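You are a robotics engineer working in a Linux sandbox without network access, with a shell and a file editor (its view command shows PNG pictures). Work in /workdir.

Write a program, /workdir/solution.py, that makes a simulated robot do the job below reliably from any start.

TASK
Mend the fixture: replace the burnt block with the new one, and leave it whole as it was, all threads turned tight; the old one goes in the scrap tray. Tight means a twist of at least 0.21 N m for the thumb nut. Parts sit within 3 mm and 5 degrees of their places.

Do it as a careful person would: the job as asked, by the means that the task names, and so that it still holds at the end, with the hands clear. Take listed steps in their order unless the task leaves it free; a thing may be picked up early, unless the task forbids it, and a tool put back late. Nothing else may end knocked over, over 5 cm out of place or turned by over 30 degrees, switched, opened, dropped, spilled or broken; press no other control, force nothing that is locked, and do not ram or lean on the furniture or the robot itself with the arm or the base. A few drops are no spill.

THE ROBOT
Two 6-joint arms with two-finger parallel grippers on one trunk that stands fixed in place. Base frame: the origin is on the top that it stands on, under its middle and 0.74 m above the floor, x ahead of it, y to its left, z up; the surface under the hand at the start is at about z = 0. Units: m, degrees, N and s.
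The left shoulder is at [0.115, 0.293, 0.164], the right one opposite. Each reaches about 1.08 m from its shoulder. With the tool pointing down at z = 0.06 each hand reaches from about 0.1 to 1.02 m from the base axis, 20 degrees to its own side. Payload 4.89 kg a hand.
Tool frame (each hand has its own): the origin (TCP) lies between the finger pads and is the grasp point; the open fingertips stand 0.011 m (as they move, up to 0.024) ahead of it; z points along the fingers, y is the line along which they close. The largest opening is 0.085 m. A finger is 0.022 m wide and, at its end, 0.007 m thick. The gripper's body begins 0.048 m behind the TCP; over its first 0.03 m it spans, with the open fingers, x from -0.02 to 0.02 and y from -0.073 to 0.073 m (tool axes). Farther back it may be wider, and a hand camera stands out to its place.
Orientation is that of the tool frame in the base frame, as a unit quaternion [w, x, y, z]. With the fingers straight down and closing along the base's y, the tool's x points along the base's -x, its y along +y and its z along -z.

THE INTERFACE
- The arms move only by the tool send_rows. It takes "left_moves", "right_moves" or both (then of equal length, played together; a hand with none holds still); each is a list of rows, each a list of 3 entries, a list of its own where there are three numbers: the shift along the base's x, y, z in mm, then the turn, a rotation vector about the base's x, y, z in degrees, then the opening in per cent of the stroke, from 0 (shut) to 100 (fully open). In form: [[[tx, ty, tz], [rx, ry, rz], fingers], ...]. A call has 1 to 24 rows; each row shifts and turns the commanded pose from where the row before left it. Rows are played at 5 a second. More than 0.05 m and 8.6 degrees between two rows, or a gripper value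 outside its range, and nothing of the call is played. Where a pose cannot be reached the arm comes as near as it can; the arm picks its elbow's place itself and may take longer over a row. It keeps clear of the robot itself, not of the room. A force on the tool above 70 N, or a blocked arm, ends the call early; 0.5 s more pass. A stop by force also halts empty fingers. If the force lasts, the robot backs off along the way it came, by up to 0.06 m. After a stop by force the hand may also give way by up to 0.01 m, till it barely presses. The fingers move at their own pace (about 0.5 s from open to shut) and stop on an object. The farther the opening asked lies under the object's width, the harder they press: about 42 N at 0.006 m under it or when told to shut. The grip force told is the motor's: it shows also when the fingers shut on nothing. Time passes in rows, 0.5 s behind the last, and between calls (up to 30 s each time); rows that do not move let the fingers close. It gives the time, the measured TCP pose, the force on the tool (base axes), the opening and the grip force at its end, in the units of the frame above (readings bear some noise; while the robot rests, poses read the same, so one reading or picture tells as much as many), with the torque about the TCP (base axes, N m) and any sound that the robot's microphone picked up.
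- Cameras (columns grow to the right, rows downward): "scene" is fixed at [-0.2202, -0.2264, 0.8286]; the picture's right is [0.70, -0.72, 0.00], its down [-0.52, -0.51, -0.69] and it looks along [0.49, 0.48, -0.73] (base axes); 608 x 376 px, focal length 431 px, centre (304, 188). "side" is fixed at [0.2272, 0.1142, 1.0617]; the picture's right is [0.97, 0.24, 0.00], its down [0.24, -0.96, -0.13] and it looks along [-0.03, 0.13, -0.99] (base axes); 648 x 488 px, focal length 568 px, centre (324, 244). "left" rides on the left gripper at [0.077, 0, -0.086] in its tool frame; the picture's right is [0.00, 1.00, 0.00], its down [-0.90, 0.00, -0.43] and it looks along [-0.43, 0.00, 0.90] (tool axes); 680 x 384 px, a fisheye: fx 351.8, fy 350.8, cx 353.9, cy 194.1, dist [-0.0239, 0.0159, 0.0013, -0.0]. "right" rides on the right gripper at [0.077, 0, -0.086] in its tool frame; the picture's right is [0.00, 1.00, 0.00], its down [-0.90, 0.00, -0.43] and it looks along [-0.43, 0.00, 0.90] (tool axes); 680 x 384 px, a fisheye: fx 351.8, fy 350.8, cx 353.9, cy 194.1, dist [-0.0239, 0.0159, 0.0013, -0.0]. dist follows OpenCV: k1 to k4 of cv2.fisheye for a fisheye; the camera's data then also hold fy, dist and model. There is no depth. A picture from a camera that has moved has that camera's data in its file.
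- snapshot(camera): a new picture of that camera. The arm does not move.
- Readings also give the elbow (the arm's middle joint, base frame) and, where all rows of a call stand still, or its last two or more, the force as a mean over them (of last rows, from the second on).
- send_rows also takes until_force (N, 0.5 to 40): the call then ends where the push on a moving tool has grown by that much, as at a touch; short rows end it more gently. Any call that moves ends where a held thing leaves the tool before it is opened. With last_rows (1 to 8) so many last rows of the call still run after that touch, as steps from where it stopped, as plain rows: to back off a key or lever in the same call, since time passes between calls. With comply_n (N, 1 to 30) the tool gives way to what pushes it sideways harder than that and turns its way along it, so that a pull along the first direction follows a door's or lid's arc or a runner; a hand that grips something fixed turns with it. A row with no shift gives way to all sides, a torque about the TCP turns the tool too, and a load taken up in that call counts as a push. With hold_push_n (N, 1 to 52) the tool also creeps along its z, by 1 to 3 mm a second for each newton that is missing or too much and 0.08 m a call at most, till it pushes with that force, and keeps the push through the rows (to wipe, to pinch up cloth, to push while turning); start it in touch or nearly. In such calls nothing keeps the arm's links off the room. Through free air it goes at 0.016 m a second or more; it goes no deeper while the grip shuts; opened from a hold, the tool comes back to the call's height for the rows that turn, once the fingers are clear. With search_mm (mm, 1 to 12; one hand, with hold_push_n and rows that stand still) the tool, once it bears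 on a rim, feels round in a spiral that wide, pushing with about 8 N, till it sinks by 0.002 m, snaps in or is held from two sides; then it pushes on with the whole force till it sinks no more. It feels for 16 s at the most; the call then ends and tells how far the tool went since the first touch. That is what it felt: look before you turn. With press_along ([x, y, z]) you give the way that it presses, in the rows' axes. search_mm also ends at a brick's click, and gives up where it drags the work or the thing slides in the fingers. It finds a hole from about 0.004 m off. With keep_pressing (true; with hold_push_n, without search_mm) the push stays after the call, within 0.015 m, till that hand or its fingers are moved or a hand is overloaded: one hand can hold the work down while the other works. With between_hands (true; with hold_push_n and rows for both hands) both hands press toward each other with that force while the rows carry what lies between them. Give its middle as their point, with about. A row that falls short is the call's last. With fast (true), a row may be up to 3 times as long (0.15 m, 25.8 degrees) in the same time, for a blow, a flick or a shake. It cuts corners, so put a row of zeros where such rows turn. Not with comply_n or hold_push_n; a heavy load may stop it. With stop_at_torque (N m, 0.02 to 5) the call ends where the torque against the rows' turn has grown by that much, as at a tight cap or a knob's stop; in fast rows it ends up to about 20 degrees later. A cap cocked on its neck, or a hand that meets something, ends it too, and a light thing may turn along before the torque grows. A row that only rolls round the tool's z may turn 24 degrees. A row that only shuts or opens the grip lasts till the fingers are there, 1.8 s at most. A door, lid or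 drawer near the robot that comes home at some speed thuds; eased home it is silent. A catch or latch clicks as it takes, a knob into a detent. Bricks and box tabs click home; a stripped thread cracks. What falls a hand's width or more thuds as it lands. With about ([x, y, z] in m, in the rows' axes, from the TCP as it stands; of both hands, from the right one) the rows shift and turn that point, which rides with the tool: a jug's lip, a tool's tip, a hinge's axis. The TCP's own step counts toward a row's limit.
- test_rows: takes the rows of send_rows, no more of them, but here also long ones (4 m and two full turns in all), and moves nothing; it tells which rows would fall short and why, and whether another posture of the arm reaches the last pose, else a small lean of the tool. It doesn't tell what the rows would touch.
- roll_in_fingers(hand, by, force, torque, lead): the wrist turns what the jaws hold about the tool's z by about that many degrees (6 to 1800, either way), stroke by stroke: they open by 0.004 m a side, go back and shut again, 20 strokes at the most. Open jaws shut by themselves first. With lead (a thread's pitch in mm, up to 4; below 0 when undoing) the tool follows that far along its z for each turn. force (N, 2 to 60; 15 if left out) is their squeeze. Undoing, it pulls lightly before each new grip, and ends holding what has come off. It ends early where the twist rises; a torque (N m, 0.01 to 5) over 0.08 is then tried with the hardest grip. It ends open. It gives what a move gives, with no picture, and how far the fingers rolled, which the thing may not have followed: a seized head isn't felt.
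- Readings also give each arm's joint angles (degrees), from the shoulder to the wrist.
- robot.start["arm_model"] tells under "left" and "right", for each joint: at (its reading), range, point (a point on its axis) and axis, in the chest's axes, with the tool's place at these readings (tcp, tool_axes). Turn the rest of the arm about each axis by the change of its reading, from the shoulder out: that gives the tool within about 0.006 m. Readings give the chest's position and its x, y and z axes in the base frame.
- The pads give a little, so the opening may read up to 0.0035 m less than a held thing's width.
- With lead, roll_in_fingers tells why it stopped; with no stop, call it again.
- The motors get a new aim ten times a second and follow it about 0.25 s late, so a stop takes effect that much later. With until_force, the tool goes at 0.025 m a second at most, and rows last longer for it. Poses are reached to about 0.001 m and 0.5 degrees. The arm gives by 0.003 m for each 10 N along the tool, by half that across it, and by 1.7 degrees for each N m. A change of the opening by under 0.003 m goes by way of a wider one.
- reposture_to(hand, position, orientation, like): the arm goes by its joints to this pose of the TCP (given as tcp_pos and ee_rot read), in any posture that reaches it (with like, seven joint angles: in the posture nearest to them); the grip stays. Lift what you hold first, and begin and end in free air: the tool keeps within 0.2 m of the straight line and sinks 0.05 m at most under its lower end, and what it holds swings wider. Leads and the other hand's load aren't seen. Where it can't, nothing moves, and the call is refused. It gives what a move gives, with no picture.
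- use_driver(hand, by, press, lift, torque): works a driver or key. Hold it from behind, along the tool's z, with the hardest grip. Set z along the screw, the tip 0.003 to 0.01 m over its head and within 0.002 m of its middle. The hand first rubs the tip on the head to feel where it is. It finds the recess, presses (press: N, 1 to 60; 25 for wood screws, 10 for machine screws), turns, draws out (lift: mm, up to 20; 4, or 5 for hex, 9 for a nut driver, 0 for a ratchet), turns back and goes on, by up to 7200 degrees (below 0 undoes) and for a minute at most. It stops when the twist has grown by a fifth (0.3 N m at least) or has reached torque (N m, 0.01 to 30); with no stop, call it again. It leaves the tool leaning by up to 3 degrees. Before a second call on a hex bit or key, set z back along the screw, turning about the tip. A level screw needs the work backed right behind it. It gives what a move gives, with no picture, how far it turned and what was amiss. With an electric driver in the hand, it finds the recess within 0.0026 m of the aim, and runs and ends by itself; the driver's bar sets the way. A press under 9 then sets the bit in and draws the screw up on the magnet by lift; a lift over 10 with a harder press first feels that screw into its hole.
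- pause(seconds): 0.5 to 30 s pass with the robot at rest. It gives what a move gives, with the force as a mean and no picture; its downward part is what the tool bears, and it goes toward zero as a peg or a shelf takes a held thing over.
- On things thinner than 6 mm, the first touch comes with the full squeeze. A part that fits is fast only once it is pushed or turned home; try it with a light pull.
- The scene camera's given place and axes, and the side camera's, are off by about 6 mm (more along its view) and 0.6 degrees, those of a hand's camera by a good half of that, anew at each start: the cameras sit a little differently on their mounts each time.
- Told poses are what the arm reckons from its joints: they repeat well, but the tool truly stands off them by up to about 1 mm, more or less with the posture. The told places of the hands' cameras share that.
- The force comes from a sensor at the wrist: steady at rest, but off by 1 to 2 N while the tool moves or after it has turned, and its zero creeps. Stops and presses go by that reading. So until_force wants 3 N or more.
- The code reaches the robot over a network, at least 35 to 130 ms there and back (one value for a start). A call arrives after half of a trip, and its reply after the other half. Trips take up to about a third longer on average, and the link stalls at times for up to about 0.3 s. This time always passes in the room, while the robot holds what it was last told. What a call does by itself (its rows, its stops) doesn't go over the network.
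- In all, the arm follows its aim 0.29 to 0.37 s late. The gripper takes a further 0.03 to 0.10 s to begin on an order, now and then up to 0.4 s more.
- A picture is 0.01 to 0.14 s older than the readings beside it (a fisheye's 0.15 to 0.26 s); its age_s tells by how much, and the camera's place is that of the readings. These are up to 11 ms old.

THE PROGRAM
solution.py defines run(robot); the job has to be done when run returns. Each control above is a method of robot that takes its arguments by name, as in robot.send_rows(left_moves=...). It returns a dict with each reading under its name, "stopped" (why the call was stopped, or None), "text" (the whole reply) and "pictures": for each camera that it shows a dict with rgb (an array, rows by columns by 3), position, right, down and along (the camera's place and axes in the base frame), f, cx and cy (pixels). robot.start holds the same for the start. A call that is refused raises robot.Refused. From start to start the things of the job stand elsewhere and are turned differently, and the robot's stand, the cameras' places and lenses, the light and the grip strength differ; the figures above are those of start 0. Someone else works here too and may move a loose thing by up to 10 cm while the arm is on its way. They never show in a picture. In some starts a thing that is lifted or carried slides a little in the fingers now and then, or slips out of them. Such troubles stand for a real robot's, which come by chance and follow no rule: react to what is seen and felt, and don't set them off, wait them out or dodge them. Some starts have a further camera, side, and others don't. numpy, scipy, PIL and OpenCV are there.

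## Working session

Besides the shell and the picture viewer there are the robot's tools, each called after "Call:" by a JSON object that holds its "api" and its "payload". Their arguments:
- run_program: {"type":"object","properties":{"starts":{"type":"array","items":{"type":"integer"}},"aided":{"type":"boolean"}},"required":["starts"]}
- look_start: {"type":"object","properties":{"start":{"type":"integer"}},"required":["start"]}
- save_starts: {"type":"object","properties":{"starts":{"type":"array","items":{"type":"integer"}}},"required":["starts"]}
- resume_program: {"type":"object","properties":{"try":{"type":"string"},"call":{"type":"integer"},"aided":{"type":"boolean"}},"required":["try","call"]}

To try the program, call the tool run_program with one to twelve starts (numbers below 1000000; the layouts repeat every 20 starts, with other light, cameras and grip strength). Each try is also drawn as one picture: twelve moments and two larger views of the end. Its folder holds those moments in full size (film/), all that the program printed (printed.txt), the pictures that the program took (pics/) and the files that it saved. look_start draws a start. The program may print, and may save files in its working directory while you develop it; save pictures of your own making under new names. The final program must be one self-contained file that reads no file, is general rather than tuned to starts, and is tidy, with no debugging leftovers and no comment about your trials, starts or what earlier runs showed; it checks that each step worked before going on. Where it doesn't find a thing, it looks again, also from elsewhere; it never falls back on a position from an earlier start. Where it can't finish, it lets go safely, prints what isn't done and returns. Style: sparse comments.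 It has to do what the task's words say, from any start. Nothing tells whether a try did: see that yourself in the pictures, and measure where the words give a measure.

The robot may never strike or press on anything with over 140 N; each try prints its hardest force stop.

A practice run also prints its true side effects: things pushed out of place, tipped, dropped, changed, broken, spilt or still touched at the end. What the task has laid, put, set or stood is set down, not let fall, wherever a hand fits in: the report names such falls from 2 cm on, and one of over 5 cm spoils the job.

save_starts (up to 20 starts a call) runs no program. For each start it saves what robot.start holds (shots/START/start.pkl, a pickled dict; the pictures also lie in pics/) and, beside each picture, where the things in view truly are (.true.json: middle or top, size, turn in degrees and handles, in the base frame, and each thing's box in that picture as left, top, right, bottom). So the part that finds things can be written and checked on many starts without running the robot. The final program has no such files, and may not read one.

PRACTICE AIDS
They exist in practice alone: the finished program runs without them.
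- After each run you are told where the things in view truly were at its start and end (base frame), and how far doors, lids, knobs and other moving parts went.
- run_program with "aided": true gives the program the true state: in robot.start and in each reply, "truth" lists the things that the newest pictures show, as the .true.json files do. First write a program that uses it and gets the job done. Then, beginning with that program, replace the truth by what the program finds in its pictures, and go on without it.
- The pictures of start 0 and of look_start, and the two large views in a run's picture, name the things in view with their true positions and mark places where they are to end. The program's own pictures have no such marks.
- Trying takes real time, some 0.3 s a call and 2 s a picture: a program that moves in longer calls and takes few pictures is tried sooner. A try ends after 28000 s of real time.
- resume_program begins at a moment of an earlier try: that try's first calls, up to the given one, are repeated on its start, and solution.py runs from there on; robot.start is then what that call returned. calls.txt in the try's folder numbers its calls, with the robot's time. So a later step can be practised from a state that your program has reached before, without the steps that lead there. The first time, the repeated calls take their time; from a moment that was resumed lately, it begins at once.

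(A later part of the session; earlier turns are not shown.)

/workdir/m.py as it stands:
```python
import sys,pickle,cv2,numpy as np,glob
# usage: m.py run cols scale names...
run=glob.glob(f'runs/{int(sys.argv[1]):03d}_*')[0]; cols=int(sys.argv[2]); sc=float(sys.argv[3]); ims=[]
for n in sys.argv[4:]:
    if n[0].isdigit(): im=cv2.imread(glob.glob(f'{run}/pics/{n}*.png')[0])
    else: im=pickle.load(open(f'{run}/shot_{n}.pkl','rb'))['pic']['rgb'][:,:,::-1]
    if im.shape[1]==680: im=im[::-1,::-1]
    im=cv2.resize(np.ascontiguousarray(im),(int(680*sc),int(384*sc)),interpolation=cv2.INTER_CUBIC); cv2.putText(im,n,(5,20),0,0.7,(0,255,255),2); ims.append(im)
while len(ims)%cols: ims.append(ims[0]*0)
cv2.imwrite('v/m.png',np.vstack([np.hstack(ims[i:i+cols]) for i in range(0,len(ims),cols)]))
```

Call:
{"api": "run_program", "payload": {"starts": [4], "aided": true}}

```text
start 4: the program ran to its end; ended at 326 s after 226 calls; force stops 0; side effects: none; picture: runs/004_start4/film.png
truly, at the start (base frame, m): new block middle [0.409, -0.123, 0.012], turned 118.0 degrees; guide plate middle [0.34, 0.1, 0.045], turned -90.0 degrees; nest frame middle [0.34, 0.1, 0.055], turned -90.0 degrees; thumb nut middle [0.34, 0.158, 0.068], turned -90.0 degrees; thumb nut middle [0.34, 0.042, 0.068], turned -90.0 degrees; burnt block middle [0.34, 0.1, 0.034], turned -90.0 degrees; head scrap top [0.134, -0.072, 0.004], turned 139.0 degrees; fixture leaflet middle [0.573, 0.201, 0.133], turned -85.0 degrees
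truly, at the end (base frame, m): new block middle [0.409, -0.123, 0.012], turned 118.0 degrees; guide plate middle [0.23, 0.111, 0.005], turned -90.0 degrees; nest frame middle [0.131, 0.131, 0.005], turned -90.0 degrees; thumb nut middle [0.3, -0.171, 0.008], turned -157.0 degrees; thumb nut middle [0.3, -0.081, 0.008], turned -157.0 degrees; burnt block middle [0.133, -0.072, 0.016], turned -41.0 degrees; head scrap top [0.134, -0.072, 0.004], turned 139.0 degrees; fixture leaflet middle [0.573, 0.201, 0.133], turned -85.0 degrees; scrap tray middle [0.134, -0.072, 0.013], turned 139.0 degrees
stop=stopped in row 8 (right hand): the force on the tool changed by as much as was asked; the commanded pose now l []
grip           t=303.3 p=[ 0.1339 -0.0722  0.036 ] e=[ -0.03  -0.25 139.04] F=[0.1, 0.0, 0.2] T=[0.02, 0.04, 0.0] w=0.0466 g=0.1 j7=-83.3 stop= []
go             t=304.2 p=[ 0.1339 -0.0725  0.0699] e=[ -0.13  -0.29 139.04] F=[0.2, -0.5, -0.7] T=[0.06, 0.04, 0.0] w=0.0466 g=0.2 j7=-83.3 stop= []
     T burnt block [0.133, -0.072, 0.016] -41.0 0
go             t=305.5 p=[ 0.1341 -0.0714  0.1201] e=[ -0.13  -0.29 139.04] F=[0.2, 0.0, -0.3] T=[-0.02, 0.03, -0.03] w=0.0466 g=0.2 j7=-83.3 stop= []
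go             t=307.7 p=[0.34   0.0998 0.1155] e=[ 0.24  0.24 90.32] F=[0.8, -0.9, -0.5] T=[0.14, 0.1, 0.02] w=0.0847 g=0.1 j7=-41.7 stop= []
go             t=309.0 p=[0.3402 0.101  0.1153] e=[-0.32 -0.32 89.84] F=[0.5, -0.9, -1.0] T=[0.13, 0.03, 0.01] w=0.0847 g=0.0 j7=-41.1 stop= []
roll           t=310.7 p=[0.3402 0.101  0.1151] e=[-0.34 -0.34 -0.11] F=[2.2, -4.1, -2.7] T=[0.47, 0.27, 0.09] w=0.0847 g=0.0 j7=48.9 stop= []
go             t=312.1 p=[0.3401 0.0997 0.1151] e=[ 0.34  0.11 -0.11] F=[2.4, -4.0, -2.8] T=[0.44, 0.28, 0.1] w=0.0847 g=0.0 j7=48.6 stop= []
roll           t=313.7 p=[0.3401 0.0997 0.1149] e=[  0.16   0.16 -89.59] F=[3.9, -7.0, -5.2] T=[0.81, 0.45, 0.19] w=0.0847 g=0.1 j7=138.1 stop= []
go             t=315.1 p=[0.34   0.0998 0.1148] e=[  0.16   0.16 -90.16] F=[4.1, -6.9, -4.8] T=[0.81, 0.46, 0.2] w=0.0847 g=0.0 j7=138.7 stop= []
go             t=316.8 p=[0.3401 0.1001 0.0598] e=[  0.16  -0.32 -90.16] F=[4.0, -6.9, -4.2] T=[0.78, 0.47, 0.19] w=0.0847 g=0.1 j7=138.8 stop= []
go             t=318.1 p=[0.34   0.0998 0.1153] e=[ -0.24  -0.08 -90.16] F=[3.9, -6.9, -5.0] T=[0.77, 0.49, 0.17] w=0.0847 g=0.2 j7=138.6 stop= []
roll           t=319.7 p=[0.3399 0.0998 0.1153] e=[-0.23 -0.23  0.12] F=[2.4, -4.3, -2.8] T=[0.48, 0.26, 0.08] w=0.0847 g=0.1 j7=48.6 stop= []
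go             t=321.5 p=[0.3097 0.0998 0.1047] e=[ -0.04 -34.91   0.13] F=[2.6, -4.8, -2.6] T=[0.5, 0.06, 0.52] w=0.0847 g=0.2 j7=58.4 stop= []
go             t=322.8 p=[0.2904 0.1004 0.0656] e=[ -0.18 -35.02   0.18] F=[2.3, -5.1, -2.8] T=[0.54, -0.02, 0.55] w=0.0847 g=0.1 j7=60.7 stop= []
go             t=324.0 p=[0.2993 0.0418 0.0643] e=[ -0.04 -34.91   0.13] F=[2.1, -5.0, -3.1] T=[0.51, -0.06, 0.51] w=0.0847 g=0.1 j7=56.1 stop= []
go             t=325.9 p=[0.2904 0.0998 0.1296] e=[-0.11 -0.   -0.23] F=[2.2, -4.5, -2.8] T=[0.52, 0.25, 0.12] w=0.0847 g=0.0 j7=52.8 stop= []
```

```bash
cd /workdir; head -70 runs/004*/printed.txt | sed 's/  */ /g; s/stop= \[\]//'
```

```text
go t=2.2 p=[ 0.2998 -0.1001 0.3606] e=[ 0.11 -0.23 -0. ] F=[-0.1, 0.1, 0.1] T=[0.0, 0.01, 0.02] w=0.0851 g=0.1 j7=33.6 
go t=4.5 p=[0.3395 0.0997 0.1499] e=[-0.34 0.11 -0. ] F=[-0.4, -0.2, -0.1] T=[0.05, -0.07, 0.02] w=0.0851 g=0.1 j7=48.7 
roll t=6.1 p=[0.3396 0.0995 0.1495] e=[ -0.24 0.08 -89.68] F=[1.2, -3.1, -1.5] T=[0.35, 0.1, 0.08] w=0.0851 g=0.0 j7=138.1 
go t=7.5 p=[0.3402 0.1004 0.1154] e=[ 0.16 0. -90.16] F=[1.5, -3.0, -1.7] T=[0.36, 0.14, 0.12] w=0.0851 g=0.0 j7=138.9 
roll t=9.2 p=[0.3402 0.1005 0.1154] e=[0.11 0.11 0. ] F=[-0.3, 0.2, 0.1] T=[-0.04, -0.07, 0.01] w=0.0851 g=0.1 j7=48.6 
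go t=10.5 p=[0.3398 0.0994 0.1154] e=[0.11 0.11 0. ] F=[0.0, -0.1, 0.1] T=[0.02, -0.02, 0.0] w=0.0851 g=0.0 j7=48.6 
roll t=12.2 p=[0.3397 0.0994 0.1152] e=[ 0.16 -0. 90.16] F=[-1.5, 3.1, 1.7] T=[-0.37, -0.19, -0.06] w=0.0851 g=0.1 j7=-41.5 
go t=13.8 p=[0.3398 0.1006 0.1153] e=[ 0.16 0. 90. ] F=[-2.0, 3.0, 2.1] T=[-0.33, -0.26, -0.07] w=0.0851 g=0.1 j7=-41.4 
roll t=15.4 p=[0.3404 0.1003 0.1151] e=[ -0.46 0.11 179.77] F=[-2.8, 4.5, 2.8] T=[-0.56, -0.36, -0.09] w=0.0851 g=0.1 j7=-131.3 
go t=16.8 p=[0.3395 0.1006 0.115 ] e=[ 0.23 -0. -179.66] F=[-2.1, 4.2, 2.3] T=[-0.45, -0.28, -0.09] w=0.0851 g=0.0 j7=-131.6 
roll t=19.3 p=[0.34 0.1003 0.1148] e=[ 0.11 -0.11 -0.34] F=[-0.2, 0.1, 0.1] T=[0.0, -0.07, 0.0] w=0.0851 g=0.0 j7=48.9 
go t=20.4 p=[0.34 0.0422 0.1198] e=[0.34 0.34 0.23] F=[0.0, 0.4, 0.1] T=[-0.09, -0.02, 0.03] w=0.0448 g=0.1 j7=44.0 
go t=22.0 p=[0.3401 0.042 0.0873] e=[-0.46 -0. -0.34] F=[-0.3, 0.0, 0.3] T=[0.0, -0.06, 0.01] w=0.0448 g=0.1 j7=44.8 
fine t=23.0 p=[0.3401 0.042 0.0873] e=[ 0.23 -0.12 0.23] F=[-0.1, 0.0, 0.3] T=[-0.01, -0.04, 0.01] w=0.0448 g=0.0 j7=44.2 
fine t=24.0 p=[0.34 0.042 0.0864] e=[ 0.11 -0.11 0.23] F=[-0.1, -0.1, 0.5] T=[0.02, -0.04, 0.03] w=0.0448 g=0.2 j7=44.2 
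roll t=25.8 p=[0.3401 0.0419 0.0867] e=[ 0. 0. -120.] F=[2.0, -3.0, -2.2] T=[0.33, 0.2, 0.1] w=0.0448 g=0.0 j7=164.4 
go t=26.7 p=[0.3401 0.0419 0.0868] e=[ 0. 0. -119.9] F=[2.5, -3.1, -2.5] T=[0.32, 0.27, 0.12] w=0.0448 g=0.1 j7=164.3 
grip t=28.1 p=[0.3398 0.0419 0.0868] e=[ 0.1 -0.06 -119.9 ] F=[5.3, -3.8, -2.6] T=[0.31, 0.21, 0.16] w=0.0289 g=36.0 j7=164.4 
roll t=29.1 p=[0.3398 0.0419 0.0868] e=[ 0.1 -0.06 -119.9 ] F=[5.2, -4.8, -2.1] T=[0.42, 0.26, 0.16] w=0.0289 g=35.7 j7=164.4 
roll t=30.0 p=[0.3398 0.0419 0.0868] e=[ 0.26 -0.02 -119.33] F=[2.0, -3.5, -2.1] T=[0.33, 0.15, 0.12] w=0.0289 g=35.7 j7=163.9 
roll t=31.0 p=[0.3398 0.0419 0.0867] e=[ 0.16 0.04 -118.82] F=[2.2, -3.2, -2.5] T=[0.34, 0.2, 0.12] w=0.0289 g=35.7 j7=163.3 
roll t=32.0 p=[0.3398 0.0419 0.0867] e=[ 0.26 -0.02 -118.31] F=[2.4, -3.3, -2.4] T=[0.39, 0.27, 0.13] w=0.0289 g=35.6 j7=162.8 
roll t=33.0 p=[0.3398 0.0419 0.0867] e=[ 0.16 0.04 -118.25] F=[2.1, -3.3, -2.3] T=[0.46, 0.22, 0.16] w=0.0285 g=36.0 j7=162.7 
roll t=33.9 p=[0.3398 0.0419 0.0866] e=[ 0.1 -0.06 -117.74] F=[2.0, -3.3, -1.9] T=[0.4, 0.18, 0.15] w=0.0285 g=35.9 j7=162.2 
roll t=34.9 p=[0.3398 0.0419 0.0866] e=[ 0.1 -0.06 -116.97] F=[2.0, -3.4, -1.8] T=[0.34, 0.2, 0.21] w=0.0285 g=35.6 j7=161.5 
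roll t=35.9 p=[0.3398 0.0419 0.0866] e=[ 0.1 -0.06 -116.97] F=[2.5, -3.2, -1.8] T=[0.33, 0.26, 0.21] w=0.0285 g=36.1 j7=161.5 
roll t=39.4 p=[0.3396 0.042 0.0874] e=[ -0.03 -0.11 -150.34] F=[-2.1, 3.5, 3.4] T=[-0.5, -0.32, -0.13] w=0.0281 g=35.8 j7=-165.2 
 T thumb nut [0.34, 0.158, 0.068] -90.0 0
 T thumb nut [0.34, 0.042, 0.069] -126.0 0
grip t=40.6 p=[0.3395 0.0422 0.0869] e=[ -0.03 -0.11 -150.34] F=[-2.2, 4.0, 2.9] T=[-0.47, -0.28, -0.09] w=0.0407 g=0.1 j7=-165.2 
roll t=44.3 p=[0.3396 0.0422 0.0866] e=[ 0.3 -0.17 -120.1 ] F=[1.5, -3.0, -2.4] T=[0.34, 0.13, 0.1] w=0.0407 g=0.1 j7=164.7 
go t=45.2 p=[0.3394 0.0423 0.0884] e=[ -0.3 0.17 -120.1 ] F=[2.0, -3.0, -2.9] T=[0.33, 0.21, 0.1] w=0.0407 g=0.0 j7=164.4 
fine t=46.2 p=[0.3405 0.0418 0.0881] e=[ 0.1 -0.06 -119.74] F=[1.8, -3.4, -2.8] T=[0.37, 0.19, 0.13] w=0.0407 g=0.1 j7=164.2 
fine t=47.2 p=[0.3405 0.0418 0.0883] e=[ 0.1 -0.06 -119.84] F=[1.7, -3.2, -2.7] T=[0.33, 0.19, 0.13] w=0.0407 g=0.0 j7=164.2 
grip t=48.5 p=[0.34 0.0422 0.0883] e=[ 0. 0. -120.1] F=[1.5, -3.1, -2.4] T=[0.35, 0.18, 0.11] w=0.0296 g=35.6 j7=164.6 
roll t=52.1 p=[0.3402 0.0424 0.0897] e=[ -0.06 -0.22 -150.2 ] F=[-2.9, 7.1, 7.1] T=[-0.58, -0.33, -0.15] w=0.0296 g=35.8 j7=-165.4 
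 T thumb nut [0.34, 0.158, 0.068] -90.0 0
 T thumb nut [0.34, 0.042, 0.07] -157.0 0
grip t=53.7 p=[0.3402 0.0424 0.0896] e=[ -0.06 -0.22 -149.87] F=[-2.7, 4.1, 2.7] T=[-0.47, -0.35, -0.11] w=0.0407 g=0.1 j7=-165.7 
roll t=57.4 p=[0.3401 0.0419 0.0879] e=[ -0.06 -0.1 -120.25] F=[1.8, -3.2, -2.0] T=[0.34, 0.18, 0.11] w=0.0407 g=0.1 j7=164.5 
go t=58.4 p=[0.34 0.0418 0.0895] e=[ -0.06 -0.1 -120.15] F=[2.0, -3.2, -2.4] T=[0.34, 0.21, 0.09] w=0.0407 g=0.0 j7=164.5 
fine t=59.3 p=[0.34 0.0418 0.0895] e=[ -0.06 -0.1 -119.59] F=[2.0, -3.3, -2.6] T=[0.35, 0.23, 0.1] w=0.0407 g=0.0 j7=164.0 
fine t=60.3 p=[0.34 0.0418 0.0895] e=[ 0.41 0.03 -120.1 ] F=[2.0, -3.2, -2.1] T=[0.34, 0.21, 0.12] w=0.0407 g=0.1 j7=164.7 
grip t=61.6 p=[0.3398 0.0419 0.0894] e=[ 0.29 0.5 -120.15] F=[1.1, -2.5, 0.0] T=[0.3, 0.19, 0.08] w=0.0296 g=35.4 j7=164.6 
roll t=65.2 p=[0.3398 0.0422 0.0906] e=[ 0.2 0.3 -150.2] F=[-3.3, 3.4, 8.1] T=[-0.48, -0.29, -0.15] w=0.0296 g=35.3 j7=-165.2 
 T thumb nut [0.34, 0.158, 0.068] -90.0 0
 T thumb nut [0.34, 0.042, 0.071] 174.0 0
grip t=66.8 p=[0.3398 0.0421 0.0905] e=[ 0.2 0.3 -150.09] F=[-2.8, 4.3, 2.8] T=[-0.51, -0.34, -0.1] w=0.0403 g=0.0 j7=-165.3 
roll t=70.4 p=[0.3399 0.0421 0.0884] e=[ -0.14 0.21 -120.1 ] F=[1.6, -3.7, -1.8] T=[0.4, 0.16, 0.13] w=0.0407 g=0.0 j7=164.5 
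go t=71.3 p=[0.3399 0.042 0.0905] e=[ -0.14 0.21 -120.1 ] F=[1.8, -3.6, -2.5] T=[0.39, 0.19, 0.1] w=0.0407 g=0.0 j7=164.4 
fine t=72.3 p=[0.3398 0.0421 0.0905] e=[ 0.61 -0.09 -120. ] F=[2.0, -3.5, -2.4] T=[0.39, 0.21, 0.1] w=0.0407 g=0.2 j7=164.8 
fine t=73.3 p=[0.3399 0.0421 0.0905] e=[ 0.14 -0.21 -120. ] F=[1.8, -3.7, -2.4] T=[0.41, 0.17, 0.11] w=0.0407 g=0.0 j7=164.6 
grip t=74.7 p=[0.3401 0.0421 0.0906] e=[ -0.02 -0.26 -120.1 ] F=[-1.2, -2.9, -1.8] T=[0.36, 0.2, 0.06] w=0.0278 g=35.9 j7=164.5 
roll t=78.2 p=[0.3399 0.0421 0.0919] e=[ -0.06 -0.22 -149.98] F=[-6.3, 3.5, 5.4] T=[-0.46, -0.33, -0.14] w=0.0278 g=36.0 j7=-165.7 
 T thumb nut [0.34, 0.158, 0.068] -90.0 0
 T thumb nut [0.34, 0.042, 0.072] 143.0 0
grip t=79.8 p=[0.3399 0.0421 0.0919] e=[ -0.06 -0.22 -149.73] F=[-2.3, 3.9, 2.5] T=[-0.46, -0.31, -0.11] w=0.0407 g=0.1 j7=-165.9 
roll t=83.4 p=[0.3405 0.0417 0.0904] e=[ -0.41 -0.03 -119.9 ] F=[1.8, -3.3, -2.3] T=[0.35, 0.16, 0.1] w=0.0411 g=0.2 j7=164.1 
go t=84.4 p=[0.3395 0.042 0.0916] e=[ 0.06 0.1 -119.9 ] F=[2.1, -3.2, -2.8] T=[0.35, 0.23, 0.09] w=0.0407 g=0.0 j7=164.4 
fine t=85.3 p=[0.3405 0.0418 0.0915] e=[ 0.06 0.1 -119.9 ] F=[1.5, -3.5, -2.5] T=[0.38, 0.15, 0.09] w=0.0407 g=0.0 j7=164.3 
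fine t=86.3 p=[0.34 0.0423 0.0923] e=[ 0.14 -0.21 -120.25] F=[2.0, -3.3, -2.5] T=[0.34, 0.2, 0.1] w=0.0407 g=0.0 j7=164.8 
grip t=87.7 p=[0.34 0.0424 0.0924] e=[ 0.24 -0.27 -120.25] F=[1.0, -3.7, -1.7] T=[0.4, 0.12, 0.13] w=0.0296 g=36.0 j7=164.9 
roll t=91.4 p=[0.34 0.0424 0.0937] e=[ 0.16 -0.28 -149.87] F=[-3.7, 2.4, 7.4] T=[-0.5, -0.28, -0.11] w=0.0296 g=36.2 j7=-165.5 
 T thumb nut [0.34, 0.158, 0.068] -90.0 0
 T thumb nut [0.34, 0.042, 0.074] 113.0 0
grip t=93.3 p=[0.34 0.0423 0.0937] e=[ 0.16 -0.28 -149.73] F=[-2.4, 4.1, 2.4] T=[-0.44, -0.3, -0.11] w=0.0407 g=0.0 j7=-165.7 
roll t=96.9 p=[0.3401 0.0429 0.0918] e=[ -0.02 -0.26 -120.1 ] F=[1.7, -3.4, -2.1] T=[0.37, 0.18, 0.11] w=0.0407 g=0.0 j7=164.7 
go t=97.9 p=[0.3399 0.0417 0.0928] e=[ -0.02 -0.26 -120.1 ] F=[2.1, -3.8, -2.4] T=[0.43, 0.22, 0.12] w=0.0407 g=0.1 j7=164.6 
fine t=98.8 p=[0.3398 0.0415 0.0927] e=[ -0.14 0.21 -120.16] F=[2.1, -3.3, -2.4] T=[0.38, 0.22, 0.12] w=0.0407 g=0.1 j7=164.5 
fine t=99.8 p=[0.3402 0.0425 0.093 ] e=[ 0.45 -0.13 -119.74] F=[1.7, -3.4, -2.6] T=[0.37, 0.15, 0.12] w=0.0407 g=0.0 j7=164.3 
```

```bash
cd /workdir; sed -n '71,105p' runs/004*/printed.txt | sed 's/  */ /g; s/stop= \[\]//' | cut -c1-190;  echo; tail -75 runs/004*/printed.txt | head -55| sed 's/  */ /g; s/stop= \[\]//' | cut -c1-190 | grep -v '^go\|^fine'; python3 m.py 4 3 1 c-90 c180 Aheld Alaid Pabove Pgrip Pheld Plaid Gabove Gheld Glaid Kabove Kat Kheld Klaid; mv v/m.png v/m1.png; python3 m.py 4 2 1.4 e90 e0 elow eside0 eside1 eside2
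```

```text
grip t=101.2 p=[0.3401 0.0426 0.0931] e=[ 0.45 -0.13 -119.74] F=[1.0, -2.9, -1.7] T=[0.42, 0.15, 0.15] w=0.0296 g=35.9 j7=164.3 
roll t=104.8 p=[0.3404 0.0426 0.0941] e=[ 0.33 -0.09 -149.84] F=[-3.9, 3.0, 5.5] T=[-0.48, -0.28, -0.13] w=0.0296 g=35.3 j7=-165.7 
 T thumb nut [0.34, 0.158, 0.068] -90.0 0
 T thumb nut [0.34, 0.042, 0.075] 83.0 0
touch t=106.3 p=[0.3403 0.0426 0.0941] e=[ 0.44 -0.12 -149.73] F=[-0.1, 0.0, -0.4] T=[-0.04, 0.02, 0.02] w=0.0296 g=35.2 j7=-165.6 stop=stopped in row 5 (right hand): the force on the tool c
rows t=107.3 p=[0.3403 0.0426 0.0941] e=[ 0.44 -0.12 -149.73] F=[0.2, 0.5, 0.0] T=[-0.09, 0.04, 0.03] w=0.0296 g=36.0 j7=-165.6 
grip t=108.4 p=[0.3404 0.0426 0.0941] e=[ 0.44 -0.12 -149.73] F=[0.4, 0.4, 0.1] T=[-0.06, 0.04, -0.01] w=0.0407 g=0.0 j7=-165.6 
roll t=112.0 p=[0.3404 0.0424 0.0939] e=[ 0.1 -0.06 -119.84] F=[4.4, -7.0, -5.3] T=[0.78, 0.49, 0.22] w=0.0407 g=0.1 j7=164.3 
go t=113.0 p=[0.3404 0.0424 0.0939] e=[ 0.1 -0.06 -119.84] F=[4.3, -6.9, -5.1] T=[0.76, 0.48, 0.23] w=0.0407 g=0.0 j7=164.3 
fine t=113.9 p=[0.3389 0.0417 0.094 ] e=[ 0.1 -0.06 -120.25] F=[4.8, -7.0, -5.2] T=[0.8, 0.53, 0.24] w=0.0407 g=0.1 j7=164.8 
fine t=114.9 p=[0.3399 0.042 0.0939] e=[ 0.02 0.26 -119.9 ] F=[4.6, -7.2, -5.3] T=[0.81, 0.52, 0.21] w=0.0407 g=0.0 j7=164.3 
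grip t=116.3 p=[0.3398 0.042 0.0939] e=[ 0.02 0.26 -119.9 ] F=[4.3, -7.0, -5.0] T=[0.81, 0.51, 0.23] w=0.0278 g=35.7 j7=164.3 
roll t=119.8 p=[0.3404 0.0423 0.0946] e=[ 0.06 0.22 -149.87] F=[0.3, 0.4, 2.1] T=[-0.03, 0.01, -0.01] w=0.0278 g=35.5 j7=-165.6 
 T thumb nut [0.34, 0.158, 0.068] -90.0 0
 T thumb nut [0.34, 0.042, 0.075] 53.0 0
touch t=121.8 p=[0.3403 0.0426 0.0997] e=[ 0.06 0.22 -150.09] F=[-0.3, -0.1, -0.3] T=[0.05, -0.03, -0.01] w=0.0278 g=35.5 j7=-165.5 
go t=123.0 p=[0.3398 0.0411 0.1152] e=[ 0.06 0.22 -150.09] F=[-0.2, -0.2, -0.3] T=[0.05, -0.02, 0.02] w=0.0278 g=35.9 j7=-165.5 
roll t=125.5 p=[0.34 0.0414 0.115 ] e=[-0.11 0.12 0.57] F=[2.5, -3.9, -3.0] T=[0.49, 0.3, 0.13] w=0.0278 g=36.0 j7=43.8 
 T thumb nut [0.34, 0.158, 0.068] -90.0 0
 T thumb nut [0.34, 0.041, 0.096] -156.0 0
go t=127.2 p=[ 0.2999 -0.0797 0.1149] e=[-0.12 0.11 -0.46] F=[2.6, -3.8, -2.7] T=[0.45, 0.3, 0.14] w=0.0278 g=35.8 j7=36.5 
go t=128.3 p=[ 0.2997 -0.0806 0.0353] e=[-0.11 0. 0. ] F=[2.1, -3.9, -2.6] T=[0.45, 0.24, 0.13] w=0.0278 g=36.0 j7=36.0 
 T thumb nut [0.34, 0.158, 0.068] -90.0 0
 T thumb nut [0.299, -0.081, 0.016] -157.0 0
touch t=130.7 p=[ 0.3003 -0.0807 0.027 ] e=[0. 0. 0.] F=[0.3, 0.3, 0.1] T=[-0.01, 0.04, 0.0] w=0.0278 g=36.1 j7=35.9 stop=stopped in row 9 (right hand): the force on the tool changed by as m
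grip t=131.9 p=[ 0.3003 -0.0807 0.027 ] e=[0. 0. 0.] F=[0.1, 0.4, -0.1] T=[-0.05, 0.01, 0.0] w=0.044 g=0.1 j7=35.9 
go t=133.1 p=[ 0.2995 -0.0801 0.0702] e=[0. 0. 0.] F=[0.3, 0.2, -0.6] T=[0.0, 0.05, 0.01] w=0.044 g=0.1 j7=36.1 
 T thumb nut [0.34, 0.158, 0.068] -90.0 0
 T thumb nut [0.3, -0.081, 0.008] -157.0 0
go t=134.4 p=[ 0.2999 -0.0802 0.1199] e=[0. 0. 0.] F=[0.1, -0.1, -1.0] T=[0.0, 0.02, -0.02] w=0.044 g=0.1 j7=36.0 
go t=136.8 p=[0.3397 0.1585 0.1197] e=[0.11 0. 0. ] F=[0.4, -0.1, 0.3] T=[-0.02, 0.04, 0.01] w=0.044 g=0.0 j7=52.2 
go t=138.4 p=[0.3405 0.1577 0.0871] e=[0.23 0. 0. ] F=[-0.1, 0.3, -0.1] T=[-0.04, -0.01, -0.01] w=0.044 g=0.1 j7=52.0 
fine t=139.3 p=[0.3405 0.1577 0.0869] e=[-0.23 0.11 -0. ] F=[-0.2, 0.1, 0.0] T=[0.0, -0.03, 0.0] w=0.044 g=0.0 j7=52.1 
fine t=140.3 p=[0.3394 0.1583 0.0871] e=[0.23 0. 0. ] F=[0.5, -0.3, -0.2] T=[0.05, 0.09, -0.01] w=0.044 g=0.0 j7=52.1 
roll t=142.1 p=[0.3394 0.1582 0.087 ] e=[ 0.1 -0.06 -119.84] F=[1.8, -3.4, -2.3] T=[0.38, 0.18, 0.11] w=0.044 g=0.1 j7=172.0 

 T thumb nut [0.3, -0.081, 0.008] -157.0 0
touch t=232.3 p=[0.3398 0.1587 0.0994] e=[ 0.14 0.08 -149.73] F=[-0.2, 0.0, -0.7] T=[0.0, -0.01, -0.02] w=0.0278 g=35.7 j7=-157.9 
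roll t=236.1 p=[0.34 0.1581 0.1153] e=[ 0.23 -0. 0.11] F=[2.6, -3.9, -3.0] T=[0.45, 0.31, 0.1] w=0.0278 g=36.1 j7=52.0 
 T thumb nut [0.34, 0.158, 0.096] -157.0 0
 T thumb nut [0.3, -0.081, 0.008] -157.0 0
 T thumb nut [0.3, -0.171, 0.014] -157.0 1
 T thumb nut [0.3, -0.081, 0.008] -157.0 0
touch t=242.2 p=[ 0.3005 -0.17 0.029 ] e=[-0.34 -0.23 0. ] F=[-0.2, 0.3, -0.1] T=[-0.01, -0.04, 0.01] w=0.0278 g=35.8 j7=23.6 stop=stopped in row 7 (right hand): the force on the tool change
grip t=243.3 p=[ 0.3005 -0.1701 0.029 ] e=[-0.34 -0.23 0. ] F=[-0.3, 0.4, -0.3] T=[-0.06, -0.03, 0.0] w=0.044 g=0.0 j7=23.6 
 T thumb nut [0.3, -0.171, 0.008] -157.0 0
 T thumb nut [0.3, -0.081, 0.008] -157.0 0
grip t=253.7 p=[0.3404 0.0999 0.0723] e=[ 0.16 -0.32 89.84] F=[-1.5, 2.3, 2.1] T=[-0.29, -0.14, -0.07] w=0.05 g=35.8 j7=-41.3 
touch t=256.5 p=[0.34 0.1 0.1025] e=[ 0. -0.32 89.84] F=[-0.4, 0.3, -1.5] T=[-0.03, -0.05, -0.02] w=0.05 g=36.0 j7=-41.3 
 T nest frame [0.34, 0.1, 0.085] -90.0 0
 T nest frame [0.13, 0.131, 0.013] -90.0 0
touch t=262.2 p=[0.1307 0.1309 0.0224] e=[ 0.08 -0.24 90.16] F=[-0.5, -0.5, 0.3] T=[0.15, -0.12, -0.01] w=0.05 g=36.2 j7=-21.5 stop=stopped in row 9 (right hand): the force on the tool chang
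grip t=263.4 p=[0.1307 0.13 0.0222] e=[ 0.08 -0.24 90.16] F=[-0.4, -0.2, -0.3] T=[0.05, -0.09, 0.0] w=0.0684 g=0.1 j7=-21.5 
 T nest frame [0.131, 0.131, 0.005] -90.0 0
grip t=272.8 p=[0.3397 0.0999 0.0622] e=[ 0.16 0. 89.84] F=[0.4, 0.3, -0.5] T=[0.01, 0.0, -0.03] w=0.05 g=35.9 j7=-41.3 
touch t=276.5 p=[0.3392 0.0994 0.1028] e=[ 0.24 0.08 89.84] F=[-0.1, -0.3, -1.2] T=[0.03, -0.02, -0.01] w=0.05 g=35.8 j7=-41.3 
 T guide plate [0.339, 0.1, 0.086] -90.0 1
 T guide plate [0.229, 0.11, 0.014] -90.0 1
touch t=281.7 p=[0.2298 0.1105 0.0224] e=[-0.16 -0.16 89.92] F=[0.0, 0.1, 0.3] T=[0.07, -0.02, 0.03] w=0.05 g=35.2 j7=-31.5 stop=stopped in row 9 (right hand): the force on the tool changed 
grip t=283.2 p=[0.2298 0.1104 0.0224] e=[-0.16 -0.16 89.92] F=[0.0, -0.4, 0.0] T=[0.06, -0.02, 0.0] w=0.0681 g=0.0 j7=-31.5 
 T guide plate [0.23, 0.111, 0.005] -90.0 0
grip t=292.3 p=[0.3401 0.0994 0.0541] e=[ 0.24 -0.24 89.84] F=[0.2, 0.1, 0.8] T=[-0.01, 0.05, 0.02] w=0.03 g=35.4 j7=-41.5 
touch t=295.2 p=[0.3402 0.0998 0.0742] e=[ 0.24 -0.24 89.84] F=[-1.0, -0.2, -1.1] T=[0.02, -0.12, 0.01] w=0.03 g=35.5 j7=-41.5 
 T burnt block [0.34, 0.1, 0.094] -90.0 0
```

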